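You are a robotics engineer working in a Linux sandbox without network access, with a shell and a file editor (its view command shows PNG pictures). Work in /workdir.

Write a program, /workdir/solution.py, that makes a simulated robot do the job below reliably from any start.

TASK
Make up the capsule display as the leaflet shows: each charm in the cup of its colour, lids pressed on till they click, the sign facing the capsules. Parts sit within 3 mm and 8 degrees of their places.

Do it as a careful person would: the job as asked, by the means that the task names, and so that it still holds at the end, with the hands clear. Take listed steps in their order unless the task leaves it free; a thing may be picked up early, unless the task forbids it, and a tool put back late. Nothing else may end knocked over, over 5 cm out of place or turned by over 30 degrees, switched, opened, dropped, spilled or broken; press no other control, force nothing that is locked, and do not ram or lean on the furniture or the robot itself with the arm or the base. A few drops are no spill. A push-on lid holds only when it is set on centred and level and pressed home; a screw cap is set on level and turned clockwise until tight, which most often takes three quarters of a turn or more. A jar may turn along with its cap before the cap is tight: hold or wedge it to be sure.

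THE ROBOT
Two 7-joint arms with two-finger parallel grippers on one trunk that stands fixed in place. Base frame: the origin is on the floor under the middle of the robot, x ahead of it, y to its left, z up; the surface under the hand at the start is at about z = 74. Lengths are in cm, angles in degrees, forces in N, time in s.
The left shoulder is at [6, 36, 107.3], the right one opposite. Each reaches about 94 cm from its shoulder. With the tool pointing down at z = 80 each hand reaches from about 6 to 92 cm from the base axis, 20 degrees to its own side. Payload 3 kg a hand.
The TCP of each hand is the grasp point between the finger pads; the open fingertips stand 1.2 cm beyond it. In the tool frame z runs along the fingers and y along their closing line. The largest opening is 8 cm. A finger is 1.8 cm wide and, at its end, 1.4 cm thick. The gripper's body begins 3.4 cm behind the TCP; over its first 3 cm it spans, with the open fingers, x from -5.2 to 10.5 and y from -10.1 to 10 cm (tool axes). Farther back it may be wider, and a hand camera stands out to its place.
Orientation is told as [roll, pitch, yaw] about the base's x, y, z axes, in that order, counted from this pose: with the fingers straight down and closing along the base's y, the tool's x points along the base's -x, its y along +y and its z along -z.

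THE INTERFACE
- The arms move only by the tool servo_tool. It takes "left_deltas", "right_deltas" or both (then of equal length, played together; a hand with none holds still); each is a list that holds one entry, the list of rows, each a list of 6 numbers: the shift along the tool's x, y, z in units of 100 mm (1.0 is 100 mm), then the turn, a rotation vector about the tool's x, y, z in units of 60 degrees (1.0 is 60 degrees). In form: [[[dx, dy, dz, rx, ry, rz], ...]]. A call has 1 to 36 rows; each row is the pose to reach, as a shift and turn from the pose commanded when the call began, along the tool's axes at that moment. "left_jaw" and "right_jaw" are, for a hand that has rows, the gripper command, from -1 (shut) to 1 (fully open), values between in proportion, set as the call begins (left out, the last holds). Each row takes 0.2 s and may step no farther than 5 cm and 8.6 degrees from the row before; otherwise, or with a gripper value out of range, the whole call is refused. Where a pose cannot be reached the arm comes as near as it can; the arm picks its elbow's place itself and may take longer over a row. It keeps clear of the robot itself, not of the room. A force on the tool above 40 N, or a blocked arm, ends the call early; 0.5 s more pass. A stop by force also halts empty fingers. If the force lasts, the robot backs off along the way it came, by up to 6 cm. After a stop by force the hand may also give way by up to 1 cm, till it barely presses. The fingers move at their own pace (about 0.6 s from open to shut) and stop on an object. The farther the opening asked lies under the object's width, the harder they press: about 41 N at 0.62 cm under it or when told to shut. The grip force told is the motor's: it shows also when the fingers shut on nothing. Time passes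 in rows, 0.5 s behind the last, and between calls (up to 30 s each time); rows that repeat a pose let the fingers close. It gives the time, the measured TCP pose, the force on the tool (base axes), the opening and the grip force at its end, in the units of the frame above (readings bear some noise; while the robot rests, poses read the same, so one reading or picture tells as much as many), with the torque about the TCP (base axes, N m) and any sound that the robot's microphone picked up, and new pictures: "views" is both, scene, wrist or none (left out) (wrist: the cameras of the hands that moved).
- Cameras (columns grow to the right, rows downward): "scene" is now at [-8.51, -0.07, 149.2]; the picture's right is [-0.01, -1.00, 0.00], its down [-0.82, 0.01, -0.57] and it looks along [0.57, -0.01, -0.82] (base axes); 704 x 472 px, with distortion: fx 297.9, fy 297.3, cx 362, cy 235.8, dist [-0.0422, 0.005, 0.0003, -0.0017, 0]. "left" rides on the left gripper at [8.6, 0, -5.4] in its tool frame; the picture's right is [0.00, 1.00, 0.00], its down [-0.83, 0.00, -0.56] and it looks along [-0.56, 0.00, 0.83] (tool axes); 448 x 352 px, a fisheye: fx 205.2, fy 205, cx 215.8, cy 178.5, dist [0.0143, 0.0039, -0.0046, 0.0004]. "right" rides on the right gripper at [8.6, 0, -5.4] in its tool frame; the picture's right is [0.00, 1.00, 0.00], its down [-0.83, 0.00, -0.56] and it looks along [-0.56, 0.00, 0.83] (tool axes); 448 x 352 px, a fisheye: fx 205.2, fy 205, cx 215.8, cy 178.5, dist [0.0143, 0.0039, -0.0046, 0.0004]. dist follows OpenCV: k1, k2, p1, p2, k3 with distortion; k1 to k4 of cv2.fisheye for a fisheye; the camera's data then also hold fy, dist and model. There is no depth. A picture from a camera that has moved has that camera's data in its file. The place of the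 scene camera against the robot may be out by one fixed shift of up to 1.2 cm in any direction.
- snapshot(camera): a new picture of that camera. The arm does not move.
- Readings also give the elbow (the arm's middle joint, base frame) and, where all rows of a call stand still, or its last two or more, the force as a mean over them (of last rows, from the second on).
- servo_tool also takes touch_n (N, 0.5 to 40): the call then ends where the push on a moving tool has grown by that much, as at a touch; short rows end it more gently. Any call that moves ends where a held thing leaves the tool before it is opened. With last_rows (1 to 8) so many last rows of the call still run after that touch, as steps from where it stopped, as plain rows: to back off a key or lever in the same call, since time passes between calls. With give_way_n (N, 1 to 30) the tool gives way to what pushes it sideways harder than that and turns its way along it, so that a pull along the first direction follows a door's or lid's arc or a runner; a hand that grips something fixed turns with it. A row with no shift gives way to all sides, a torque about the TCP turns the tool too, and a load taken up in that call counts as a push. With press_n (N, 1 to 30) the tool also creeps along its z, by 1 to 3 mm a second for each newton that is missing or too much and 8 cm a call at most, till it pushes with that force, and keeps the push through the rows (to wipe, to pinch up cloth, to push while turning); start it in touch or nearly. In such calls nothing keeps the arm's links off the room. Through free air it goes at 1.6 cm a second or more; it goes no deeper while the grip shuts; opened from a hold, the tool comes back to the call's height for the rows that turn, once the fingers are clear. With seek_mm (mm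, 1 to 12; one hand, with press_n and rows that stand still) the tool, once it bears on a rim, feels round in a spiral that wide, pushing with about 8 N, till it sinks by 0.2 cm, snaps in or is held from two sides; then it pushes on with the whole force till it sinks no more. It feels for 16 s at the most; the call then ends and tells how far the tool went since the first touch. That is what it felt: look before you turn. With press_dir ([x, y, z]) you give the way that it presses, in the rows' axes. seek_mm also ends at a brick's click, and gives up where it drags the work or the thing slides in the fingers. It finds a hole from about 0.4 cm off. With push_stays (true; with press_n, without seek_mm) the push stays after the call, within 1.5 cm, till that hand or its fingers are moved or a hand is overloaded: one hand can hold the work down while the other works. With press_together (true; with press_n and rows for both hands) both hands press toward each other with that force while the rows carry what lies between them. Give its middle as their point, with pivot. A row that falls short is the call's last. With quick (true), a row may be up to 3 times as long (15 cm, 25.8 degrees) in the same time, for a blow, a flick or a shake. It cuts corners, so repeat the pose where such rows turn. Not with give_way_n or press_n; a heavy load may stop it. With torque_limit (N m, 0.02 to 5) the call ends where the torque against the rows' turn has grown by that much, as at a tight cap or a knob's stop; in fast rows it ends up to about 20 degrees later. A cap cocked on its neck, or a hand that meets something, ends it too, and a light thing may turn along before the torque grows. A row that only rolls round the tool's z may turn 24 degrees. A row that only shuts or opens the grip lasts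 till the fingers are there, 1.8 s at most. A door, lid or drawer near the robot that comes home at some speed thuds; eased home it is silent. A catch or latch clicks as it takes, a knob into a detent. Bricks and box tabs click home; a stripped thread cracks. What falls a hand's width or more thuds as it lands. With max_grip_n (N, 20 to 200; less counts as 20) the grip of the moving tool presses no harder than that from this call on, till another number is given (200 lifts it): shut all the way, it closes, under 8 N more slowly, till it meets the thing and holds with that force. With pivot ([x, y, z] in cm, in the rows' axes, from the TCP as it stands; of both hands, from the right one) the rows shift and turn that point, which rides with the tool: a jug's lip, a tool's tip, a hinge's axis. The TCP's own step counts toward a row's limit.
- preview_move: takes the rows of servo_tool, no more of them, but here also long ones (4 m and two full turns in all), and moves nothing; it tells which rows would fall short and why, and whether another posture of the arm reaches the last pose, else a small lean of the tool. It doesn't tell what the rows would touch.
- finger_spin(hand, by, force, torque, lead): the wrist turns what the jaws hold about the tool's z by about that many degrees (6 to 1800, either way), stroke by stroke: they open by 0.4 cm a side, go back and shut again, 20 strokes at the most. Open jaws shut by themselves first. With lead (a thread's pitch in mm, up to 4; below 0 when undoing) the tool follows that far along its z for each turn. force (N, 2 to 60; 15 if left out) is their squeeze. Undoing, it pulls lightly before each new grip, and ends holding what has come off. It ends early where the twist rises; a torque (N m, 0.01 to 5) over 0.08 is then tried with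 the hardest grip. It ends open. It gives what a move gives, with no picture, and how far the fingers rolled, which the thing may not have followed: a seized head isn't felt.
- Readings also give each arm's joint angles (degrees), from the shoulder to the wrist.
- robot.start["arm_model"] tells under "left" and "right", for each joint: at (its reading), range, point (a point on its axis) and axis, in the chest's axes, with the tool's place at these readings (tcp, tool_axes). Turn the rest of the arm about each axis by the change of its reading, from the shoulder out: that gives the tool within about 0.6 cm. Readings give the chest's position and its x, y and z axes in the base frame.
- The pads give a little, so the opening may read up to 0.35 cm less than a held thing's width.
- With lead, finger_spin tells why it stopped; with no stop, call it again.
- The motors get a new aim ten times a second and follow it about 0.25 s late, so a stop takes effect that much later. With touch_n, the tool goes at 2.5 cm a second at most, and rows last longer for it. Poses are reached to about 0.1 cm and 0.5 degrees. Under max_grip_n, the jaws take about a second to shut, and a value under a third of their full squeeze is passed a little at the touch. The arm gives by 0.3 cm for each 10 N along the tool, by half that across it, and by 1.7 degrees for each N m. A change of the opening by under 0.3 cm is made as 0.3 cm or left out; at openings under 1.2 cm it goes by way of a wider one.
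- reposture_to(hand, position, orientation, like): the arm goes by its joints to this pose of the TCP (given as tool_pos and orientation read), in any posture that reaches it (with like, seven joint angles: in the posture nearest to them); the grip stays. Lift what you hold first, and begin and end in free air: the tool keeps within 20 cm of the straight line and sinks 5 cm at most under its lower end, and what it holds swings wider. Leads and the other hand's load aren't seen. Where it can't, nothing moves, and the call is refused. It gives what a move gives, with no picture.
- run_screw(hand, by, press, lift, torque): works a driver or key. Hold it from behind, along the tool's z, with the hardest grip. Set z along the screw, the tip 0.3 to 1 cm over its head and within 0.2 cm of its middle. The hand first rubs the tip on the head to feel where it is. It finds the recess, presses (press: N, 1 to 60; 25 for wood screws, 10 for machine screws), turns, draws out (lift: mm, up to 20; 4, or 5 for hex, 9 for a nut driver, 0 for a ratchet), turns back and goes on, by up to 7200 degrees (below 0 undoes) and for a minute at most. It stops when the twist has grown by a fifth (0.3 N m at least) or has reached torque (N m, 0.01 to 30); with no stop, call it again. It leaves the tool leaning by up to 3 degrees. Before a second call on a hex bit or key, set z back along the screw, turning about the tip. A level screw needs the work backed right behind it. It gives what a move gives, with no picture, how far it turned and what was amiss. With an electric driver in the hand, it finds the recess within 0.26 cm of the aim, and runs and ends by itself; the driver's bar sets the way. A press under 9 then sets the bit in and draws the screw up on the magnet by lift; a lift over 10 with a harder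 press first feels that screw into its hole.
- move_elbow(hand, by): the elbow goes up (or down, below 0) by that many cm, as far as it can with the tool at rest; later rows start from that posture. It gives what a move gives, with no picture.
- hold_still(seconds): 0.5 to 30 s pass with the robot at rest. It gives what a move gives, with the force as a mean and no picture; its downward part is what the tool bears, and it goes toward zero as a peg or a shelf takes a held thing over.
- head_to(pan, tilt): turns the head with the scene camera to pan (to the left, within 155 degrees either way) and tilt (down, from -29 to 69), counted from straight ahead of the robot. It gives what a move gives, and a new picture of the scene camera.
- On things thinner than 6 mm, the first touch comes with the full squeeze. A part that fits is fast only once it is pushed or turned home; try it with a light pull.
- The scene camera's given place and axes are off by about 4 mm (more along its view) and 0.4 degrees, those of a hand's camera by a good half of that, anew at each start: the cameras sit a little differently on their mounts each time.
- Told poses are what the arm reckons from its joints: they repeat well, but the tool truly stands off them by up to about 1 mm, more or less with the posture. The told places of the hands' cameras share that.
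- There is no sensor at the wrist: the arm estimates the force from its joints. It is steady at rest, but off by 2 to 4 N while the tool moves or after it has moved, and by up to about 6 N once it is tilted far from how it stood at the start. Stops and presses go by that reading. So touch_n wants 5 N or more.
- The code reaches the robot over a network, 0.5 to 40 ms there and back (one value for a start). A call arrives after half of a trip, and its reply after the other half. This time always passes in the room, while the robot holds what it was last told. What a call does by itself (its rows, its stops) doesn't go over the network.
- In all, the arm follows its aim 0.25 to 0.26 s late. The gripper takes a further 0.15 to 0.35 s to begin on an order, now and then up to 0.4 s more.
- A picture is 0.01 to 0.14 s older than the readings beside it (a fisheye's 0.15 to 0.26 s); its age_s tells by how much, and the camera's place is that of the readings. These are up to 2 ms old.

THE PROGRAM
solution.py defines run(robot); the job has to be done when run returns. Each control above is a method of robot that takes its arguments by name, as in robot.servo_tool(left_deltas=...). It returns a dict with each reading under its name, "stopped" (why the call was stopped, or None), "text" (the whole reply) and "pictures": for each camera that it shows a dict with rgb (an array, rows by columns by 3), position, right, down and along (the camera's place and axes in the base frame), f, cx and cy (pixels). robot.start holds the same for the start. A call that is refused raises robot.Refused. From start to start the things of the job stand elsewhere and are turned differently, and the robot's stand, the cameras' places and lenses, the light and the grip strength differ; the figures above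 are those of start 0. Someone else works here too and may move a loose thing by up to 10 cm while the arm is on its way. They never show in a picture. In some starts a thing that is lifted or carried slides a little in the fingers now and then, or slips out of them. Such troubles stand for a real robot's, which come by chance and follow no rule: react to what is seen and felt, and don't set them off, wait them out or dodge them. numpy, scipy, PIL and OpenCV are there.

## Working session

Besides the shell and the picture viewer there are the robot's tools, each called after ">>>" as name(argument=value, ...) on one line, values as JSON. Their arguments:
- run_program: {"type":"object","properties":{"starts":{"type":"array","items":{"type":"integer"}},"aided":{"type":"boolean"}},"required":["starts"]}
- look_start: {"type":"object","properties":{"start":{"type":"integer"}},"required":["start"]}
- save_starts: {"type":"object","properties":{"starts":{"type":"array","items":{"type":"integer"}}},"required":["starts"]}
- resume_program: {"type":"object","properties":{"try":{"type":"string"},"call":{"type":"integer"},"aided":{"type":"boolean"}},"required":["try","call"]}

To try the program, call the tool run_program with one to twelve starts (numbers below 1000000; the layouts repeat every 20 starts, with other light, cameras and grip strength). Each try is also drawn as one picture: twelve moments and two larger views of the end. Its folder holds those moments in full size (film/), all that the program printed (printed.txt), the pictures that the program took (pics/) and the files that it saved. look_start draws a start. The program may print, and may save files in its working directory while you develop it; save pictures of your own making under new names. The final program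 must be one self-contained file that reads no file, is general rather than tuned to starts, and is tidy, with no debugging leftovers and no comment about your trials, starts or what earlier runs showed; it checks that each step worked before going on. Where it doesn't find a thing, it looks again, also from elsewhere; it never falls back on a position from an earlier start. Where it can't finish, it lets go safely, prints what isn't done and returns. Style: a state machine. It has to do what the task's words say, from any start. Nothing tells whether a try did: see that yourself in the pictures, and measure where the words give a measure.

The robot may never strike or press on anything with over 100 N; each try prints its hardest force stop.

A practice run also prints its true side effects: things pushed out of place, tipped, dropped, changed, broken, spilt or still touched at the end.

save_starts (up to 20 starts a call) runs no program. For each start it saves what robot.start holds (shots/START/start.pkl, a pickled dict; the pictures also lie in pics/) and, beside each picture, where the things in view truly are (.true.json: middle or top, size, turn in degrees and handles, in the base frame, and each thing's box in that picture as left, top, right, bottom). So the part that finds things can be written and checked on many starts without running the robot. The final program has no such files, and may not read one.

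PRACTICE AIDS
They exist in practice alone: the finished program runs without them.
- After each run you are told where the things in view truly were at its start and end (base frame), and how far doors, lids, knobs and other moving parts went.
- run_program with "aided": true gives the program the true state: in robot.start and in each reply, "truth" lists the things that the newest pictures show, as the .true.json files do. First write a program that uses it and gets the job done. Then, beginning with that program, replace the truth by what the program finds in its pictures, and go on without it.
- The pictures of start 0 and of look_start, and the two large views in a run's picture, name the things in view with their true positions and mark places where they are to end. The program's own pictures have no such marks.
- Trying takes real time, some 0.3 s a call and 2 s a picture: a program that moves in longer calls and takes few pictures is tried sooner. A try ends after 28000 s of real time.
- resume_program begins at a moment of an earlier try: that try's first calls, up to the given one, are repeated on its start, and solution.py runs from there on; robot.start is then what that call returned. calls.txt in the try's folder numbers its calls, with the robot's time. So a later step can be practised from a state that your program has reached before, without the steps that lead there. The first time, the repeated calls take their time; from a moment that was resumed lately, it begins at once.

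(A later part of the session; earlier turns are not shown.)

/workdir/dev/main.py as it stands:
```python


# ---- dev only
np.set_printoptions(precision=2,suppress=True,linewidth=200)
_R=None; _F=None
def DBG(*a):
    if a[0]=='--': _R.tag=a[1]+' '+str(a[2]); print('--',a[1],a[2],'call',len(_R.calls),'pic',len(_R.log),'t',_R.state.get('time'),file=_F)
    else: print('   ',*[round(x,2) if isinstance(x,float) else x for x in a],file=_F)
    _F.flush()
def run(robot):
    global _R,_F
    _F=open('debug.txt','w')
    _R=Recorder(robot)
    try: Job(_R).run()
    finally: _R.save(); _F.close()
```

```bash
cd /workdir; ls; wc -l src/*.py; cat build.sh; cat src/i_job.py
```

```text
build.sh
dev
pics
runs
shots
solution.py
src
start0
survey.py
survey.txt
v
   65 src/a_head.py
   48 src/b_geom.py
  114 src/c_view.py
  215 src/d1_plan.py
  143 src/d2_fit.py
   62 src/d3_shapes.py
   82 src/e_room.py
  191 src/f_arm.py
  250 src/g_bench.py
  166 src/h_grips.py
  626 src/i_job.py
 1962 total
#!/bin/bash
cd /workdir
if [ "$1" = final ]; then cat src/*.py dev/final_tail.py | grep -v '#DBG' > solution.py; else cat src/*.py dev/rec.py dev/main.py $@ > solution.py; fi
python -c "import ast;ast.parse(open('solution.py').read())" && python -m pyflakes solution.py 2>/dev/null | head; wc -l solution.py


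# ---------------------------------------------------------------------------- the job
STEPS = [(kind, colour) for kind in ("cup", "charm", "lid") for colour in COLOURS] + [("sign", "teal")]
PATIENCE = 24                  # setbacks in one step before the job is given up


class Job:
    """A state machine: each state is a method that does one thing, checks it and names the next state."""

    def __init__(self, robot):
        self.robot, self.bench = robot, Bench()
        readings = dict(robot.start)
        self.arms = [Arm(robot, side, readings) for side in HANDS]
        self.head_mount = np.zeros(6)
        self.arm = self.step = self.part = self.move = None
        self.first_view = self.front_view = self.last_seen = self.doubted = self.target = self.miss = None
        self.block_checked = self.delivered = False
        self.flawed, self.searched = set(), set()
        self.cup_offsets = {}      # how each cup stands off the middle of its well
        self.others = None         # after a fall: where the parts like the fallen one lay before
        self.setbacks, self.stagings, self.nudges, self.liftings = Counter(), Counter(), Counter(), Counter()
        self.fits = {"cup": self.seat_cup, "charm": self.drop_charm, "lid": self.set_lid, "sign": self.feel_sign}
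        self.checks = {"cup": self.check_cup, "charm": self.check_charm, "lid": self.check_lid, "sign": self.check_sign}

    def run(self):
        state = self.survey
        while state:
            DBG('--', state.__name__, self.step)  #DBG
            try:
                state = state()
            except (Setback, self.robot.Refused) as why:
                DBG('RAISED', why)  #DBG
                state = None if self.setbacks[self.step] > PATIENCE + 3 else self.recover
                self.setbacks[self.step] += 1
        missing = [f"{step[1]} {step[0]}" for step in STEPS if step not in self.bench.placed or step in self.flawed]
        print("Not done: " + ", ".join(missing) if missing else "The display is made up.")

    def again(self, state):
        """Count a setback, and go on with this state unless there have been too many."""
        self.setbacks[self.step] += 1
        DBG('SETBACK', self.setbacks[self.step], state.__name__)  #DBG
        return state if self.setbacks[self.step] <= PATIENCE else self.finish

    # ------------------------------------------------------------------------ moving and looking
    def fly(self, xy, yaw, z, floor=CRUISE_Z, pitch=0.0, width=None):
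        """Take the working hand to a pose, or as near above it as things allow."""
        arm = self.arm
        shape = np.vstack([hand_shape(w, p) for w, p in ((arm.width, arm.pitch), (width or arm.width, pitch))])
        if arm.grip:
            shape, pitch, width = np.vstack([shape, arm.grip.load(self.part)]), arm.pitch, None
        relief = Relief(self.bench.prisms(), 1.5)
        z = max(z, float(relief.lowest(shape, xy, yaw)) + CLEAR)
        if arm.span(arm.pos[:2]) < CRAMPED - 3.0:   # so near its shoulder a hand cannot rise
            arm.travel([arm.at_span(arm.pos[:2], CRAMPED - 2.0, CRAMPED)], arm.yaw, arm.pos[2], relief, shape, 0.0, 1.5, arm.pitch)
        arm.travel([xy], yaw, z, relief, shape, floor, 3.0, pitch, width=width)

    def use(self, arm):
        """Make this the working arm, with the other out of its way."""
        for self.arm in self.arms:
            home = self.arm.home
            if self.arm is not arm and np.linalg.norm(self.arm.pos - home) > 2.0:
                self.fly(home[:2], 0.0, home[2], floor=CRUISE_Z if self.bench.top else home[2], width=8.0)
                if self.arm.twisted:
                    self.arm.straighten()
        self.arm = arm

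    def best_arm(self, *places):
        """The arm that best reaches these places, the first above all."""
        return min(self.arms, key=lambda arm: arm.strain(np.array(places)).sum() + 10.0 * ~arm.reaches(places[0])
                   + 0.3 * (arm is not self.arm))

    def head_view(self, pan=None):
        self.use(None)
        reply = self.robot.snapshot(camera="scene") if pan is None else self.robot.head_to(pan=pan, tilt=52.0)
        return View(reply["pictures"]["scene"]).remount(self.head_mount)

    def look_down(self, xy, z, yaw=None, floor=CRUISE_Z):
        """A picture from straight above a place, at the yaw given or the handiest near it."""
        arm = self.arm
        yaws = (arm.yaw if yaw is None else yaw) + np.arange(-300, 301, 10.0)
        places = xy + LOOK_AHEAD * heading(yaws)
        within = arm.at_span(places, CRAMPED - 1.0, REACH[1])
        lowest = Relief(self.bench.prisms(), 1.5).lowest(hand_shape(8.0), within, yaws) + CLEAR
        cost = (np.maximum(lowest, z) + 3.0 * np.linalg.norm(places - within, axis=1) + np.abs(yaws - yaws[30]) / 30.0
                + 1000.0 * ~(arm.turns_to(within, yaws) & arm.reaches(within, -0.1)))
        self.fly(within[cost.argmin()], yaws[cost.argmin()], z, floor, width=8.0)
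        return arm.look()

    def note(self, view):
        self.bench.note(view)
        if self.others is not None and view.tool is not None and self.step[0] != "sign":
            self.bench.note_stray(view, *self.step)

    def block_in(self, view, hidden=(), reaches=(10, 5, 2)):
        """Bring the block's pose up to date from a picture; tell whether it was found there."""
        bench = self.bench
        solid = block_solid([c for c in COLOURS if ("cup", c) not in bench.placed], STEPS[-1] not in bench.placed)
        others = bench.contents() + [part.prism() for part in bench.find(*STEPS[-1])]
        clear = view.without([prism.corners(0.1) for prism in others] + list(hidden))
        pose, quality = fit([clear], solid, bench.block, (0, 1, 5), reaches, damping=50.0)
        DBG('block', pose - bench.block, quality)  #DBG
        if quality > 0.6:
            bench.block = pose
        bench.block_lost = quality <= 0.6
        return not bench.block_lost

    # ------------------------------------------------------------------------ getting to know the table
    def survey(self):
        for pan in (None, 0.0, -25.0, 25.0):
            self.first_view = self.head_view(pan)
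            found = spot_block(self.first_view)
            if found:
                self.bench.block = standing(found[0], TABLE_Z, found[1])
                self.bench.note_table(self.first_view)
                return self.calibrate
        return self.finish

    def calibrate(self):
        """Learn how each camera sits on its hand from four views of the block, then the head's camera."""
        bench = self.bench
        for arm in self.arms:
            self.use(arm)
            across = wrap(2 * (bench.block[5] + 90.0)) / 2
            across += 0.0 if arm.turns_to(bench.block[:2], across, 25.0) else -math.copysign(60.0, across)
            back = across - 180.0 * arm.sign
            ends = placed(grid((-8.0, 8.0), [0.0], 0.0), bench.block)[:, :2]
            ends = ends[np.argsort(np.linalg.norm(ends - arm.pos[:2], axis=1))]
            views = [self.look_down(end - 2.5 * heading(yaw), CRUISE_Z + lift, yaw)
                     for end, yaw, lift in zip(ends[[0, 1, 1, 0]], (across, across, back, back), (6, 0, 0, 0))]
            rough = fit(views, block_solid((), False), bench.block, (0, 1, 5), (28, 16, 8))[0]
            mounts = np.zeros((2, 6))
            fits = [fit(views, block_solid(), rough + (0, 0, 0, 0, 0, flip), (0, 1, 5), (8, 5, 3, 2), mount)
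                    for flip, mount in zip((0, 180), mounts)]
            best = int(fits[1][1] > fits[0][1])
            DBG('calib', fits, mounts[best])  #DBG
            if fits[best][1] < 0.8:
                return self.again(self.survey)
            bench.block, arm.mount = fits[best][0], mounts[best]
            if arm is self.arms[0]:
                fit([self.first_view], block_solid(), bench.block, (), (6, 3, 2), self.head_mount)
                bench.note_table(self.first_view)
            for view in views:
                bench.note(view.remount(arm.mount))
        return self.choose

    def find_block(self):
        """The block is not where it was: look for it from higher up, or else with the head."""
        bench, holder = self.bench, next((arm for arm in self.arms if arm.holding), None)
        self.use(holder or self.best_arm(bench.block[:2]))
        if self.block_in(self.look_down(bench.block[:2], CRUISE_Z + 6.0), reaches=(24, 12, 5, 2)):
            self.block_checked = holder is not None
            return self.carry if holder else self.choose
        found = spot_block(self.head_view())
        if found:
            bench.block = standing(found[0], TABLE_Z, bench.block[5] + wrap(2 * (found[1] - bench.block[5])) / 2)
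        self.arm = holder
        return self.again(self.find_block)

    # ------------------------------------------------------------------------ fetching a part
    def choose(self):
        if self.bench.block_lost:
            return self.find_block
        self.step = next((step for step in STEPS if step not in self.bench.placed), None)
        if self.step is None:
            return self.finish
        if self.arm and self.arm.twisted:
            self.use(None)
        return self.locate

    def candidate(self):
        """The loose part to go for: the one nearest to where it was last seen, or else the likeliest."""
        parts = self.bench.find(*self.step)
        if self.last_seen is not None:
            parts.sort(key=lambda part: np.linalg.norm(part.xy - self.last_seen))
        return next((part for part in parts if all(np.linalg.norm(part.xy - xy) > 1.5 for xy in self.others or [])), None)

    def locate(self):
        bench, guess = self.bench, self.candidate()
        if guess is None:
            return self.search
        self.use(self.best_arm(guess.xy, bench.seat(*self.step)[:2]))
        if guess.kind == "sign":
            front = guess.yaw + 90.0
            view = self.front_view = self.look_down(guess.xy - 7.0 * heading(front), CRUISE_Z + 3.0, wrap(front))
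        else:
            view = self.look_down(guess.xy, CRUISE_Z + guess.z - TABLE_Z)
        self.last_seen = guess.xy
        self.note(view)
        self.part = self.candidate()
        if self.part is None or np.linalg.norm(self.part.xy - guess.xy) > 3.5:
            return self.again(self.locate)
        if not examine(view, self.part, self.others is not None):
            bench.loose.remove(self.part)
            return self.again(self.locate)
        return self.plan

    def search(self):
        """Look for the part where it was last seen, then with the head, then all over the table."""
        bench = self.bench
        sweep = [bench.block[:2] + (x, y) for x, ys in ((-16, (-32, -11, 11, 32)), (6, (32, 11, -11, -32))) for y in ys]
        for place in [self.last_seen] * (self.last_seen is not None) + [None] + sweep:
            if place is None:
                self.note(self.head_view())
            else:
                self.use(self.best_arm(place))
                self.note(self.look_down(place, CRUISE_Z + 4.0))
            if self.candidate():
                return self.again(self.locate)
        self.searched.add(self.step)
        if self.step[0] == "charm" and self.others is not None:
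            return self.check
        return self.finish

    def plan(self):
        self.move = plan_move(self.bench, self.arms, self.part, self.step[1], not self.stagings[self.step])
        if self.move is None:
            return self.finish
        DBG('move', self.part.lie, self.move.pick.arm.side, self.move.pick.grip, self.move.pick.yaw, self.move.pick.room, self.move.put.yaw, self.move.put.room, self.move.spot)  #DBG
        return self.approach

    def approach(self):
        """Measure the part closely with the hand that is to take it, and hover over it."""
        part, pick, planned = self.part, self.move.pick, replace(self.part)
        low = part.z + 6.5
        floor = low if pick.arm is self.arm else CRUISE_Z
        self.use(pick.arm)
        if part.kind != "sign":
            view = self.look_down(part.xy, low, pick.yaw, floor)
            if (not examine(view, part, self.others is not None) or part.lie != planned.lie
                    or np.linalg.norm(part.xy - planned.xy) > 0.6):
                self.note(view)
                return self.again(self.locate)
            if part.kind != "charm" or part.lie == "askew" or abs(wrap(part.yaw - planned.yaw)) > 15.0:
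                part.yaw = planned.yaw
        above = part.prism().top + TIP + 1.5
        self.fly(pick.grip.tcp(part.pose)[:2], pick.yaw + wrap(part.yaw - planned.yaw), above, above, pick.grip.pitch, 8.0)
        view = self.arm.look()
        if part.kind == "sign":
            pose, quality = fit([self.front_view, view], SIGN, part.pose, (0, 1, 5), (6, 3, 2))
            part.xy, part.yaw = pose[:2], pose[5]
            there = quality > 0.55
            DBG('sign', pose, quality)  #DBG
        else:
            there = part.lie != "upright" or still_there(view, part)
        if not there and (self.doubted is None or np.linalg.norm(part.xy - self.doubted) > 0.3):
            self.doubted = part.xy
            self.note(view)
            return self.again(self.locate)
        pick.yaw += wrap(part.yaw - planned.yaw)
        return self.take

    def take(self):
        return self.bring() if self.grasp() else self.again(self.locate)

    def grasp(self):
        """Sink round the part and shut the fingers; tell whether they hold it."""
        arm, part, grip = self.arm, self.part, self.move.pick.grip
        tcp = grip.tcp(part.pose)
        arm.go(raised(tcp[:2], arm.aim[0][2]), tool_axes(self.move.pick.yaw, grip.pitch), hold=3, width=grip.width + grip.play)
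        arm.go(raised(tcp[:2], min(arm.aim[0][2], part.prism().top + TIP + 1.0)), step=3.0)
        touched = arm.go(tcp, step=0.5, hold=1, touch_n=7.0)
        if not touched or part.lie == "askew":
            arm.stay(8, width=0.0, max_grip_n=grip.force)
            DBG('gripped', arm.pos - tcp, arm.width, arm.reading('finger_force'))  #DBG
            if 0.5 * grip.width < arm.width < grip.width + 0.4:
                self.bench.take_off(part)
                arm.grip, arm.offset, self.delivered = grip, (arm.pos - tcp) @ arm.axes[:, 0], False
                arm.look()  #DBG
                return True
< truncated lines 299-367 >
... != arm.grip.pitch:
            arm.shift((0, 0, 1.0))
            arm.go(arm.aim[0], tool_axes(put.yaw, put.grip.pitch), turn=6.0)
        arm.go(tcp - (0, 0, 0.05), step=0.5, hold=1, touch_n=6.0)
        DBG('set down', arm.pos - tcp)  #DBG
        self.release(arm.width + 1.1)
        self.stagings[self.step] += 1
        self.lose(tcp[:2])
        self.bench.loose.append(Part(part.kind, part.colour, self.move.spot[:2], doubt=1.0))
        if part.kind == "lid" and part.lie == "upright" and self.liftings[self.step[1]]:
            self.step, self.delivered = ("charm", self.step[1]), True
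            return self.check
        return self.again(self.locate)

    def lose(self, xy):
        """The part has left the hand about here, and may lie any way up."""
        self.last_seen, self.others = xy, [part.xy for part in self.bench.find(*self.step)]

    # ------------------------------------------------------------------------ fitting it
    def line_up(self):
        """Look at the block again, and bring the held part right above its place."""
        arm, part, grip, bench = self.arm, self.part, self.move.put.grip, self.bench
        if not self.block_checked:
            load, before = arm.grip.load(part), bench.seat(*self.step)
            held = arm.pos + np.vstack([load, raised(load[:, :2], part.height - arm.grip.height)]) @ spin([0, 0, arm.yaw]).T
            if not self.block_in(arm.look(), [held]) or np.any(np.abs(bench.seat(*self.step) - before) > BLOCK_DRIFT):
                return self.again(self.find_block)
        self.block_checked = False
        seat = bench.seat(*self.step)
        seat[:2] += self.cup_offsets[self.step[1]] if part.kind == "lid" else 0.0
        axes = tool_axes(seat[5] + grip.yaw)
        self.target = grip.tcp(seat) + arm.offset * axes[:, 0]
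        arm.go(raised(self.target[:2], arm.aim[0][2] - 0.2), axes, hold=1)
        return self.fits[part.kind]

    def let_go(self, play):
        DBG('down', self.arm.pos - self.target, self.arm.readings['stopped'] is not None, self.arm.reading('force'))  #DBG
        self.delivered = True
        self.release(self.arm.width + play)
        return self.checks[self.step[0]]

    def seat_cup(self):
        self.arm.sink(self.target + (0, 0, 0.05))
        return self.let_go(1.0)

    def drop_charm(self):
        """The fingers do not fit into the cup: they let the charm go at its rim."""
        self.arm.sink(raised(self.target[:2], CUP_TOP + TIP + 0.1))
        return self.let_go(0.45)

    def set_lid(self):
        """Let the lid go at the cup's rim: it centres itself, where a held one would shove the cup and shake the charm."""
        self.arm.sink(self.target + (0, 0, 0.42))
        return self.let_go(1.0)

    def press_lid(self):
        """Press the lid home with the shut fingers, harder each time till it clicks."""
        arm, xy = self.arm, self.bench.seat(*self.step)[:2] + self.cup_offsets[self.step[1]]
        top = SEAT_Z["lid"] + LID_H + SHUT_TIP
        self.fly(xy, arm.yaw, top + 1.4, top + 1.4, width=0.0)
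        arm.sink(raised(xy, top - 0.6))
        DBG('lid touched', arm.pos - raised(xy, top), arm.reading('force'), arm.width)  #DBG
        for force, more in zip(LID_PRESSES, np.diff(LID_PRESSES, prepend=4.0)):
            if "snap" not in arm.heard and abs(arm.pos[2] - top) < 0.4:
                arm.shift(raised(-GIVE * more * heading(arm.bearing(xy)), 0.0), step=0.04, hold=4, press_n=force)
                DBG('press', force, arm.pos - raised(xy, top), arm.reading('force'), arm.heard)  #DBG
        arm.shift((0, 0, 2.0), step=0.5, hold=1)
        return self.check_lid if "snap" in arm.heard else self.again(self.lift_lid)

    def lift_lid(self):
        """Take a lid that has not clicked off its cup again."""
        bench, colour = self.bench, self.step[1]
        self.liftings[colour] += 1
        seat = bench.seat(*self.step)
        self.part = Part("lid", None, seat[:2] + self.cup_offsets[colour], z=seat[2] + 0.1)
        picks = stances(self.arm, self.part.pose, sure_grips(*self.step), bench.prisms(but=colour))
        self.move = staged_move(bench, self.arms, self.part, colour, picks)
        if self.move is None:
            return self.finish
        self.fly(self.part.xy, self.move.pick.yaw, TABLE_Z + 9.0, TABLE_Z + 9.0, width=8.0)
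        return self.carry if self.grasp() else self.again(self.check_lid)

    def feel_sign(self):
        """Stand the sign on the block beside its slot, to feel how far its foot is below the hand."""
        arm = self.arm
        self.target[:2] += self.target[:2] - arm.pos[:2]
        beside = self.target + raised(0.8 * heading(self.bench.block[5] + 90.0), BLOCK_Z - SLOT_Z)
        arm.go(raised(beside[:2], arm.aim[0][2]))
        arm.go(beside - (0, 0, 0.3), step=0.3, touch_n=6.0)
        arm.stay(5, press_n=7.0)
        DBG('probe', arm.pos - beside, arm.reading('force'), sign_offset(arm.look(), arm.pos[2] - BLOCK_Z), arm.offset)  #DBG
        return self.regrip_sign if self.part.slid or abs(arm.pos[2] - beside[2]) > 0.35 else self.slot_sign

    def regrip_sign(self):
        """Let a sign that has slid in the fingers settle level on the block, and take it afresh."""
        arm = self.arm
        arm.stay(8, press_n=9.0)
        arm.stay(6, width=1.4)
        for above in (0.6, 0.0):
            arm.go(raised(arm.aim[0][:2], BLOCK_Z + arm.grip.height + above), step=0.5, hold=1, touch_n=7.0)
        arm.stay(8, width=0.0, max_grip_n=arm.grip.force)
        if not arm.holding:
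            raise Setback("the sign is gone from the hand")
        self.part.slid, arm.offset = False, sign_offset(arm.look(), arm.pos[2] - BLOCK_Z)
        DBG('regripped', arm.pos[2] - BLOCK_Z, arm.width, arm.offset)  #DBG
        arm.shift((0, 0, 1.3), step=0.5, hold=1)
        return self.again(self.line_up)

    def slot_sign(self):
        """Set one corner of the sign into the slot, slide it to the slot's end and level it."""
        arm = self.arm
        axes = tool_axes(self.bench.block[5] + arm.grip.yaw)
        corner = np.array([SIGN_HALF[0] - arm.offset, 0.0, arm.pos[2] - BLOCK_Z])
        end = self.target + axes @ corner

        def pose(inset, depth, lean):
            leant = axes @ spin([0, -lean, 0])
            return raised(end[:2] - inset * axes[:2, 0], BLOCK_Z - depth) - leant @ corner, leant

        arm.shift((0, 0, 0.8))
        arm.go(*pose(0.8, -0.6, 7.0), turn=3.0, hold=1)
        if arm.go(*pose(0.8, 0.65, 7.0), step=0.2, hold=1, touch_n=6.0) and arm.pos[2] > pose(0.8, 0.3, 7.0)[0][2]:
            DBG('corner', arm.pos - pose(0.8, 0.0, 7.0)[0], arm.reading('force'))  #DBG
            arm.stay(8, press_n=8.0, seek_mm=3)
            DBG('seek', arm.pos - pose(0.8, 0.0, 7.0)[0], arm.reading('force'), arm.readings['stopped'])  #DBG
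            end += axes[:, 1] * ((arm.pos - pose(0.8, 0.0, 7.0)[0]) @ axes[:, 1])
        seated = SLOT_Z + corner[2] + 0.25
        if seated < arm.pos[2] < pose(0.8, 0.25, 7.0)[0][2]:
            arm.follow([pose(0.8, 0.65, 7.0), pose(-0.25, 0.65, 6.0)], step=0.2, hold=1)
            arm.follow([pose(-0.25, 0.65, lean) for lean in range(5, -1, -1)] + [pose(-0.1, 0.85, 0.0), pose(0.0, 1.2, 0.0)],
                       step=0.2, hold=1, touch_n=8.0)
            arm.stay(6, press_n=9.0)
        DBG('sign down', arm.pos - pose(0.0, BLOCK_Z - SLOT_Z, 0.0)[0], arm.reading('force'))  #DBG
        if arm.pos[2] > seated:
            arm.go(arm.aim[0] + (0, 0, 2.5), axes, step=0.5, turn=3.0, hold=1)
            self.part.slid = True
            return self.again(self.line_up)
        return self.let_go(2.1)

    # ------------------------------------------------------------------------ checking and putting right
    def check(self):
        self.use(self.best_arm(self.bench.seat(*self.step)[:2]))
        return self.checks[self.step[0]]

    def look_into(self):
        """A picture from above the capsule in work."""
        bench, kind, colour = self.bench, *self.step
        self.last_seen = bench.seat(kind, colour)[:2]
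        view = self.look_down(self.last_seen, TABLE_Z + 9.0, floor=TABLE_Z + 9.0)
        self.block_in(view, [Part("cup", colour, self.last_seen, z=WELL_Z).prism().corners(0.2)])
        return view

    def done(self, well=True):
        self.bench.placed.add(self.step)
        self.flawed = self.flawed - {self.step} if well else self.flawed | {self.step}
        self.last_seen = self.others = None
        self.delivered = False
        for arm in self.arms:
            arm.heard = ""
        return self.choose

    def astray(self):
        """The part is not in its place: look for it from there."""
        self.delivered = False
        self.lose(self.bench.seat(*self.step)[:2])
        return self.again(self.search)

    def check_cup(self):
        view = self.look_into()
        seat = self.bench.seat(*self.step)
        pose, quality = fit([view], MOUTH, seat, (0, 1, 2), (8, 4, 2))
        DBG('cup in', pose - seat, quality)  #DBG
        return self.done() if quality > 0.7 and np.abs(pose - seat).max() < 0.3 else self.astray()

    def check_charm(self):
        """Measure the charm in its cup. One that is not flat there, nor to be found elsewhere, stands on edge."""
        colour, view = self.step[1], self.look_into()
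        seat = self.bench.seat(*self.step)
        cup = fit([view], MOUTH, self.bench.seat("cup", colour), (0, 1), (8, 4, 2))[0]
        pose, quality = measure_charm(view, colour, cup[:2], seat[2])
        self.cup_offsets[colour], sides = (cup - seat)[:2], EYELETS.get(colour, (1,))[0]
        self.miss = (cup + seat)[:2] / 2 - pose[:2], wrap(sides * (seat[5] - pose[5])) / sides
        DBG('charm in', (cup - seat)[:2], *self.miss, quality, face_lie(view, colour, pose))  #DBG
        if quality < 0.5:
            if self.step not in self.searched:
                return self.astray()
            self.miss = -heap_in(view, cup), 0.0
        off = max(np.linalg.norm(self.miss[0]) / NUDGE[0], abs(self.miss[1]) / NUDGE[1])
        if off > 1.0 and self.nudges[colour] < 8 + 3 * self.liftings[colour]:
            return self.nudge_charm
        return self.done(off < 2.0 and face_lie(view, colour, pose) == "upright")

    def nudge_charm(self):
        """Press one fingertip on the charm in its cup and slide it to the middle."""
        arm, bench, (shift, turn) = self.arm, self.bench, self.miss
        self.nudges[self.step[1]] += 1
        seat, turn = bench.seat(*self.step), float(np.clip(turn, -50.0, 50.0))
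        top = seat[2] + CHARMS[self.step[1]].rings[..., 2].max() + TIP
        prisms, shape = bench.prisms(but=self.step[1]), hand_shape(8.0)

        def tcp(xy, yaw, side):
            return xy - turned((0.0, side * 4.7), yaw)

        def merit(way):
            yaws = way[0] + np.array([0.0, turn])
            places = tcp(seat[:2], yaws, way[1])
            return (room_left(prisms, shape, places, yaws, top).min() - abs(way[0] - arm.yaw) / 200.0
                    - 10.0 * np.any(~arm.turns_to(places, yaws) | ~arm.reaches(places)))

        yaw, side = max(((yaw, side) for yaw in arm.yaw + np.arange(-180, 181, 15) for side in (1, -1)), key=merit)
        begin = seat[:2] - 0.6 * shift
        self.fly(tcp(begin, yaw, side), yaw, top + 2.0, floor=TABLE_Z + 7.0, width=8.0)
        arm.go(raised(tcp(begin, yaw, side), top - 0.3), step=0.3, touch_n=5.0)
        DBG('nudge', yaw, side, arm.pos[2] - top, arm.reading('force'))  #DBG
        z = arm.aim[0][2]
        arm.follow([(raised(tcp(begin + share * 1.1 * shift, yaw + share * turn, side), z), tool_axes(yaw + share * turn))
                    for share in np.r_[0, 0, 0, np.linspace(0, 1, 12)]], hold=1, press_n=5.0)
        arm.shift((0, 0, 3.0), step=0.6, hold=1)
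        return self.check_charm

    def check_lid(self):
        """See through the lid whether it sits on the cup's neck, and whether the charm has kept its place."""
        colour, view, clicked = self.step[1], self.look_into(), "snap" in self.arm.heard
        seat = self.bench.seat("charm", colour)
        cup, quality = fit([view], NECKS[colour], self.bench.seat("cup", colour), (0, 1), (5, 3, 2))
        if quality < 0.6 and not clicked:
            return self.astray()
        self.cup_offsets[colour] = (cup - seat)[:2]
        seat[:2] += self.cup_offsets[colour] / 2
        off = np.linalg.norm(covered_charm(view, colour, seat)[:2] - seat[:2])
        DBG('lid on', clicked, quality, self.cup_offsets[colour], covered_charm(view, colour, seat)[:2] - seat[:2], off)  #DBG
        if clicked:
            self.flawed |= {("charm", colour)} if off > 0.32 else set()
            return self.done()
        worth_it = self.liftings[colour] < 3 and ("charm", colour) not in self.flawed
        return self.lift_lid if off > SHAKEN and worth_it else self.press_lid

    def check_sign(self):
        bench = self.bench
        seat = bench.seat(*self.step)
        front = seat[5] + 90.0
        bench.placed.add(self.step)
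        view = self.look_down(seat[:2] - 8.0 * heading(front), CRUISE_Z + 4.0, wrap(front))
        self.block_in(view, reaches=(16, 8, 4, 2))
        seat = bench.seat(*self.step)
        pose, quality = fit([view], SIGN, seat, (0, 1, 3), (12, 6, 3, 2))
        DBG('sign in', pose - seat, quality)  #DBG
        if quality > 0.4:
            return self.done(np.linalg.norm(pose[:2] - seat[:2]) < 0.8 and faces_front(view, pose))
        bench.placed.remove(self.step)
        return self.astray()

    def recover(self):
        """After a move that went wrong: go on with what the hand still holds, or look for what it has lost."""
        arm = self.arm
        if arm is None:
            return self.again(self.survey)
        place, stuck = arm.pos[:2], arm.stuck
        if any(hand.rolled for hand in self.arms):
            self.part_hands()
        with suppress(Setback):
            arm.shift((0, 0, np.clip(CRUISE_Z - arm.pos[2], 0.0, 3.0)), hold=3)
        if stuck:
            arm.unwind()
        if self.step is None:
            return self.again(self.survey)
        if arm.holding:
            return self.again(self.find_block if self.bench.block_lost else self.bring())
        if arm.grip:
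            arm.grip = None
            self.lose(place)
            if np.linalg.norm(place - self.bench.seat(*self.step)[:2]) < 5.0:
                return self.again(self.checks[self.step[0]])
            return self.again(self.search)
        if self.delivered:
            return self.again(self.checks[self.step[0]])
        self.note(self.head_view())
        return self.again(self.choose)

    def finish(self):
        """Put back what the hand still holds, and take both hands away."""
        arm = self.arm
        if arm and arm.holding:
            tcp = arm.grip.tcp(self.part.pose)
            self.fly(tcp[:2], self.move.pick.yaw, tcp[2])
            arm.go(tcp, step=0.5, hold=1, touch_n=6.0)
            self.release(arm.width + 1.1)
        self.use(None)
```

```bash
cd /workdir; sed -n 296,370p src/i_job.py; cat src/a_head.py src/f_arm.py
```

```text
        relief = Relief(self.bench.prisms(), 0.9)
        z = float(relief.lowest(shape, line[-1], yaw)) + CLEAR
        arm.travel(line, yaw, z, relief, shape, 0.0, 1.5, arm.grip.pitch)
        DBG('carried', z, arm.width)  #DBG
        if not arm.holding:
            raise Setback("the part is gone from the hand")

    def hand_over(self):
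        """Turn an inverted part over: the hands meet level, and the other takes it by its far side."""
        giver, taker, grip = self.arm, self.move.put.arm, self.move.put.grip
        for self.arm, back in ((taker, 24.0), (giver, 0.0)):
            place, axes = self.arm.facing(back)
            self.fly(place[:2], 45.0 * self.arm.sign, place[2], place[2], width=grip.width + 1.6)
            self.arm.go(place, axes, turn=6.0, hold=1)
        taker.go(*taker.facing(HAND_GAP + 4.0), step=3.0, hold=1)
        taker.go(*taker.facing(HAND_GAP), step=0.5, hold=1, touch_n=8.0)
        taker.stay(8, width=0.0, max_grip_n=grip.force)
        DBG('taken', taker.pos - giver.pos, taker.width, giver.width, taker.reading('force'))  #DBG
        if not 0.5 * grip.width < taker.width < grip.width + 0.4:
            taker.stay(5, width=grip.width + 1.6)
            raise Setback("the other hand missed the part")
        self.arm, giver.grip, taker.grip, self.part.lie = taker, None, grip, "upright"
        giver.stay(5, width=giver.width + 1.6)
        self.part_hands()
        return self.carry

    def part_hands(self):
        """Draw the empty hand back from the meeting and point both hands down again."""
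        for arm in sorted(self.arms, key=lambda arm: arm.grip is not None):
            if arm.rolled:
                backs = [max(abs(arm.pos[1] - MEETING[1]), back) for back in ((0.0,) if arm.grip else (4.0, 24.0))]
                arm.follow([arm.facing(back) for back in backs] + [arm.facing(backs[-1], 0.0)], step=3.0, turn=6.0)
        self.use(self.arm)

    def release(self, width):
        self.arm.grip = None
        self.arm.stay(5, width=width)
        self.arm.shift((0, 0, 4.0), step=1.0, hold=1)

    def set_down(self):
        """Stand the part on the table, leant over if that is to tip it onto its next side."""
        arm, part, put = self.arm, self.part, self.move.put
        tcp = put.grip.tcp(self.move.spot)
        if put.grip.pitch != arm.grip.pitch:
            arm.shift((0, 0, 1.0))
            arm.go(arm.aim[0], tool_axes(put.yaw, put.grip.pitch), turn=6.0)
        arm.go(tcp - (0, 0, 0.05), step=0.5, hold=1, touch_n=6.0)
        DBG('set down', arm.pos - tcp)  #DBG
        self.release(arm.width + 1.1)
        self.stagings[self.step] += 1
        self.lose(tcp[:2])
        self.bench.loose.append(Part(part.kind, part.colour, self.move.spot[:2], doubt=1.0))
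        if part.kind == "lid" and part.lie == "upright" and self.liftings[self.step[1]]:
            self.step, self.delivered = ("charm", self.step[1]), True
            return self.check
        return self.again(self.locate)

    def lose(self, xy):
        """The part has left the hand about here, and may lie any way up."""
        self.last_seen, self.others = xy, [part.xy for part in self.bench.find(*self.step)]

    # ------------------------------------------------------------------------ fitting it
    def line_up(self):
        """Look at the block again, and bring the held part right above its place."""
        arm, part, grip, bench = self.arm, self.part, self.move.put.grip, self.bench
        if not self.block_checked:
            load, before = arm.grip.load(part), bench.seat(*self.step)
            held = arm.pos + np.vstack([load, raised(load[:, :2], part.height - arm.grip.height)]) @ spin([0, 0, arm.yaw]).T
            if not self.block_in(arm.look(), [held]) or np.any(np.abs(bench.seat(*self.step) - before) > BLOCK_DRIFT):
                return self.again(self.find_block)
        self.block_checked = False
        seat = bench.seat(*self.step)
        seat[:2] += self.cup_offsets[self.step[1]] if part.kind == "lid" else 0.0
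        axes = tool_axes(seat[5] + grip.yaw)
        self.target = grip.tcp(seat) + arm.offset * axes[:, 0]
"""Make up the capsule display as its leaflet shows: cups, charms, lids, sign.

Lengths are in cm and angles in degrees, in the robot's base frame unless said otherwise.
"""
import copy
import math
from collections import Counter
from contextlib import suppress
from dataclasses import dataclass, replace
from functools import cached_property
from itertools import product

import cv2
import numpy as np
from scipy import ndimage, sparse
from scipy.optimize import least_squares
from scipy.sparse.csgraph import dijkstra
from scipy.spatial.transform import Rotation

# ---------------------------------------------------------------------------- the kit
TABLE_Z = 74.0
COLOURS = ("pink", "yellow", "blue", "green")   # the leaflet's order, along the block's x

# The block's x runs along the row of wells, its y from the wells to the sign's slot.
BLOCK_HALF, BLOCK_H = (14.2, 5.6), 2.5
BLOCK_Z = TABLE_Z + BLOCK_H
WELL_R, WELL_PITCH, WELL_Y, WELL_Z = 2.43, 6.8, -1.8, TABLE_Z + 1.4
SLOT_HALF, SLOT_Y, SLOT_Z = (5.11, 0.185), 3.8, WELL_Z

CUP_R, CUP_H = 2.35, 2.7
CUP_TOP = WELL_Z + CUP_H
LID_R, LID_H = 2.4, 2.6
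SEAT_Z = {"cup": WELL_Z, "charm": WELL_Z + 0.38, "lid": WELL_Z + 2.15}
SIGN_HALF, SIGN_H = (5.0, 0.15), 8.5
REST_HALF, REST_H, REST_SEAT = (4.0, 2.5), 2.2, 0.6
LEAFLET_WIDTH, LEAFLET_DEPTH, LEAFLET_H, LEAFLET_RISE = 42.0, 19.5, 26.5, 2.0
TRAY_H = 5.0
KIT_RADIUS = 56.0              # things farther from the block belong to other work
WORK_AREA = ((15.0, -62.0), (95.0, 72.0))

# ---------------------------------------------------------------------------- the robot
HANDS = ("left", "right")
TOOL_DOWN = np.diag([-1.0, 1.0, -1.0])
TIP, SHUT_TIP = 1.2, 1.4       # the open and the shut fingertips beyond the TCP
REACH = (23.0, 78.0)           # level distance from a shoulder that a hand pointing down works at
CRAMPED = 33.0                 # nearer to the shoulder than this the elbow has to swing out
WRIST = 20.7                   # from the TCP back to the wrist's joints
HOME, HOME_JOINTS = (38.0, 53.0, 104.0), [-28.0, -32.0, 0.0, 154.0, 0.0, 58.0, -28.0]
FINGER = ((1.25, 0.0, 1.4), (-0.6, 0.0, 1.5), (-2.2, 1.2, 2.7), (-3.6, 1.0, 2.8))   # z, inner and outer y
FIELD = 0.45                   # cosine of the widest angle that a lens shows
BODY_SIGHT = np.array([0.38, 0.0, 1.0])   # a hand camera sees past its gripper's body on this side of a plane
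LILAC = np.array([0.04, 0.14])
MOUNT_SPREAD = np.array([0.3, 0.3, 0.3, 0.3, 0.3, 0.3])
ROOM = 2.0                     # more room than this round a hand is of no use
CRUISE_Z = 85.6                # an empty hand at this height clears every loose thing
LOOK_AHEAD = 7.6               # with the TCP this far past a thing, the hand's camera looks straight down on it
NUDGE = (0.12, 4.0)            # a charm that lies farther off its place is put right
SHAKEN = 0.21                  # and one that its lid has shaken farther than this is uncovered again
MEETING = np.array([42.0, 0.0, 93.0])   # where one hand passes a part to the other
HAND_GAP = 2.5                 # between the TCPs as they meet
SAG = {"cup": 0.6, "charm": 0.2, "lid": 0.9, "sign": 0.6}   # room for a part to slide down in the fingers
BLOCK_DRIFT = np.array([0.3, 0.3, 0.3, 0.9, 0.9, 0.9])   # a larger change of the block's pose calls for a better look
LID_PRESSES = (9.0, 16.0, 23.0, 29.0)   # newtons, tried in turn till the lid clicks
GIVE = 0.009                   # for each newton that it presses down, a hand gives this far away from its shoulder
CLEAR = 0.7                    # a moving hand and its load stay this far above things


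# ---------------------------------------------------------------------------- the arms
class Setback(Exception):
    """A step did not go as planned."""


class Arm:
    """One arm: its readings, the pose it was last told to take, and moves in the base frame."""

    def __init__(self, robot, side, readings):
        self.robot, self.side, self.readings = robot, side, readings
        model = robot.start["arm_model"][side]
        chest = np.array(readings["chest position"], float)
        self.shoulder = (chest + np.array(model["point"][0]) @ np.array(readings["chest axes"]))[:2]
        self.handed = -np.sign(model["axis"][-1][2])
        self.wrist_range = np.sort(-self.handed * np.array(model["range"][-1], float))
        self.aim = self.pos, self.axes
        self.mount = np.zeros(6)
        self.sign = np.sign(self.shoulder[1])
        self.home = np.array(HOME) * (1, self.sign, 1)
        self.heard = ""
        self.stuck = False         # whether a move has ended at the end of a joint
        self.grip = None           # how the hand holds a part, while it does
        self.offset = 0.0          # how far along its x the hand was off the grip's place when it shut

    def reading(self, name):
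        return self.readings[f"{self.side}_{name}"]

    @property
    def pos(self):
        return np.array(self.reading("tool_pos"), float)

    @property
    def axes(self):
        return Rotation.from_euler("xyz", self.reading("orientation"), degrees=True).as_matrix() @ TOOL_DOWN

    @property
    def width(self):
        return float(self.reading("grip_width"))

    @property
    def yaw(self):
        """The yaw aimed at, counted on past a half turn as the wrist joint has it."""
        closing = self.aim[1][:, 1]
        yaw = math.degrees(math.atan2(-closing[0], closing[1]))
        by_joint = self.bearing(self.pos[:2]) - self.handed * self.reading("joint angles")[-1]
        return float(by_joint + wrap(yaw - by_joint))

    @property
    def pitch(self):
        return math.degrees(math.asin(np.clip(self.aim[1][2, 0], -1, 1)))

    @property
    def holding(self):
        return self.grip is not None and self.width > 0.5 * self.grip.width

    @property
    def rolled(self):
        """Whether the hand points sideways."""
        return self.aim[1][2, 2] > -0.7

    @property
    def twisted(self):
        """Whether the elbow has wandered out of the arm's upright plane."""
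        joints = self.reading("joint angles")
        return max(abs(joints[2]), abs(joints[4])) > 25.0

    def bearing(self, xy):
        d = np.asarray(xy) - self.shoulder
        return np.degrees(np.arctan2(d[..., 1], d[..., 0]))

    def span(self, xy):
        return np.linalg.norm(np.asarray(xy) - self.shoulder, axis=-1)

    def at_span(self, xy, least, most):
        """The nearest places that lie within these distances of the shoulder."""
        return self.shoulder + heading(self.bearing(xy)) * np.clip(self.span(xy), least, most)[..., None]

    def reaches(self, xy, spare=0.0):
        """Whether the hand can work here without meeting the other arm at its home."""
        other = np.min([np.linalg.norm(np.asarray(xy) * (1, -1) - place, axis=-1) for place in (self.shoulder, self.home[:2])], 0)
        return (np.minimum(self.span(xy), other) >= REACH[0] + spare) & (self.span(xy) <= REACH[1] - spare)

    def strain(self, xy):
        return 0.03 * np.maximum(self.span(xy) - 62.0, 0.0) + 0.1 * np.maximum(CRAMPED - self.span(xy), 0.0)

    def turns_to(self, xy, yaw, spare=10.0):
        twist, spare = yaw - self.bearing(xy), spare + 60.0 * (self.span(xy) < CRAMPED - 2.0)
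        return (twist >= self.wrist_range[0] + spare) & (twist <= self.wrist_range[1] - spare)

    def yaws_like(self, xy, yaw):
        """The ways of the wrist to give the hand this yaw at this place."""
        return [y for y in wrap(yaw) + np.array([-360, 0, 360]) if self.reaches(xy) and self.turns_to(xy, y)]

    def facing(self, back, level=1.0):
        """The pose that points level at the other hand, this far back from where they meet."""
        return MEETING + (0.0, self.sign * back, 0.0), spin([-90.0 * self.sign * level, 0, 0]) @ tool_axes(45.0 * self.sign)

    def follow(self, poses, step=4.5, turn=8.0, hold=0, width=None, **options):
        """Go through the poses (place, axes) on straight lines; tell whether an expected touch ended the move."""
        rows, (pos, axes) = [], self.aim
        for goal, goal_axes in poses:
            shift = np.asarray(goal, float) - pos
            twist = Rotation.from_matrix(goal_axes @ axes.T).as_rotvec(degrees=True)
            count = max(1, math.ceil(max(np.linalg.norm(shift) / step, np.linalg.norm(twist) / turn) - 1e-6))
            rows += [(pos + shift * k / count, spin(twist * k / count) @ axes) for k in range(1, count + 1)]
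            pos, axes = rows[-1]
        rows += rows[-1:] * hold
        if width is not None:
            options[f"{self.side}_jaw"] = float(np.clip(width / 4.0 - 1.0, -1.0, 1.0))
        return any(self._play(rows[first:first + 36], options) for first in range(0, len(rows), 36))

    def _play(self, rows, options):
        pos, axes = self.aim
        deltas = [[*(axes.T @ (p - pos) / 10.0), *(Rotation.from_matrix(axes.T @ a).as_rotvec(degrees=True) / 60.0)]
                  for p, a in rows]
        reply = self.robot.servo_tool(**{f"{self.side}_deltas": [np.array(deltas).tolist()]}, **options)
        self._take(reply, *rows[-1])
        stopped = reply["stopped"] or ""
        if "as was asked" in stopped or "seek_mm" in options:
            return True
        self.stuck = "out of reach" in reply["text"] and np.linalg.norm(rows[-1][0] - self.pos) > 0.3
        if stopped or self.stuck:
            raise Setback(stopped or "the arm fell short")
        return False

    def _take(self, reply, pos, axes):
        """Take in a reply. Where the arm is not where it was aimed, it has been given a new aim."""
        self.readings.update(reply)
        self.heard += str(reply.get("heard", ""))
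        astray = Rotation.from_matrix(axes.T @ self.axes).magnitude() > math.radians(1.2)
        self.aim = np.where(np.abs(pos - self.pos) > 0.14, self.pos, pos), self.axes if astray else axes

    def straighten(self):
        """At home, bring the joints back to their plain posture."""
        reply = self.robot.reposture_to(hand=self.side, position=self.home.tolist(), orientation=[0.0, 0.0, 0.0],
                                        like=HOME_JOINTS)
        self._take(reply, self.home, TOOL_DOWN)

    def unwind(self):
        """Work a stuck arm up into free air, leaning a wrist that has flipped over, and straighten it from there."""
        for _ in range(6):
            xy, flipped = self.pos[:2], abs(self.reading("joint angles")[4]) > 90.0
            outward = heading(self.bearing(xy))
            if self.pos[2] < CRUISE_Z + 8.0:
                with suppress(Setback):
                    self.go(self.pos + raised(np.clip(45.0 - self.span(xy), -3.0, 3.0) * outward, 3.0),
                            spin(raised(turned(outward, -90.0), 0.0) * 7.0 * flipped) @ self.axes)
        self.straighten()

    def go(self, pos, axes=None, **options):
        return self.follow([(pos, self.aim[1] if axes is None else axes)], **options)

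    def shift(self, by, **options):
        return self.go(self.aim[0] + by, **options)

    def sink(self, pos):
        """Go down to a place, or till something is touched; on the way the servo's side error is taken out."""
        for z in np.linspace(self.aim[0][2], pos[2], 4)[1:]:
            if self.go(raised(self.aim[0][:2] + pos[:2] - self.pos[:2], z), step=0.2, hold=1, touch_n=6.0):
                break

    def stay(self, rows, **options):
        return self.follow([self.aim], hold=rows - 1, **options)

    def look(self):
        picture = self.robot.snapshot(camera=self.side)["pictures"][self.side]
        return View(picture, (self.pos, self.axes, self.width)).remount(self.mount)

    def way(self, corners, yaw, spacing):
        """Places and yaws at even steps along a broken line; the wrist turns evenly on the way."""
        corners = np.array([self.aim[0][:2], *corners])
        run = np.r_[0, np.cumsum(np.linalg.norm(np.diff(corners, axis=0), axis=1) + 1e-6)]
        share = np.linspace(0, 1, 2 + int(max(run[-1] / spacing, abs(yaw - self.yaw) / 7.0)))
        xy = np.column_stack([np.interp(share * run[-1], run, corners[:, k]) for k in (0, 1)])
        xy = self.at_span(xy, min(CRAMPED, *self.span(corners[[0, -1]])), np.inf)
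        twists = np.array([self.yaw, yaw]) - self.bearing(corners[[0, -1]])
        return xy, self.bearing(xy) + np.interp(share, (0, 1), twists)

    def travel(self, corners, yaw, z, relief, shape, floor, spacing, pitch=0.0, **options):
        """Rise, follow a broken line just above the relief but no lower than floor, and sink to z."""
        xy, yaws = self.way(corners, yaw, spacing)
        heights = ndimage.maximum_filter1d(np.maximum(relief.lowest(shape, xy, yaws) + CLEAR, floor), 3)
        heights = np.maximum(heights, np.minimum(np.linspace(self.aim[0][2], z, len(xy)), max(self.aim[0][2], z)))
        steps = np.arange(len(xy))
        heights = (heights - spacing * np.abs(steps[:, None] - steps)).max(1)
        pitches = np.linspace(self.pitch, pitch, len(xy))
        poses = [(raised(*place), tool_axes(*turn)) for place, turn in zip(zip(xy, heights), zip(yaws, pitches))]
        poses = poses[:1] + poses + poses[-1:] + [(raised(xy[-1], z), poses[-1][1])]
        return self.follow(poses, step=1.45 * spacing, hold=1, **options)
```

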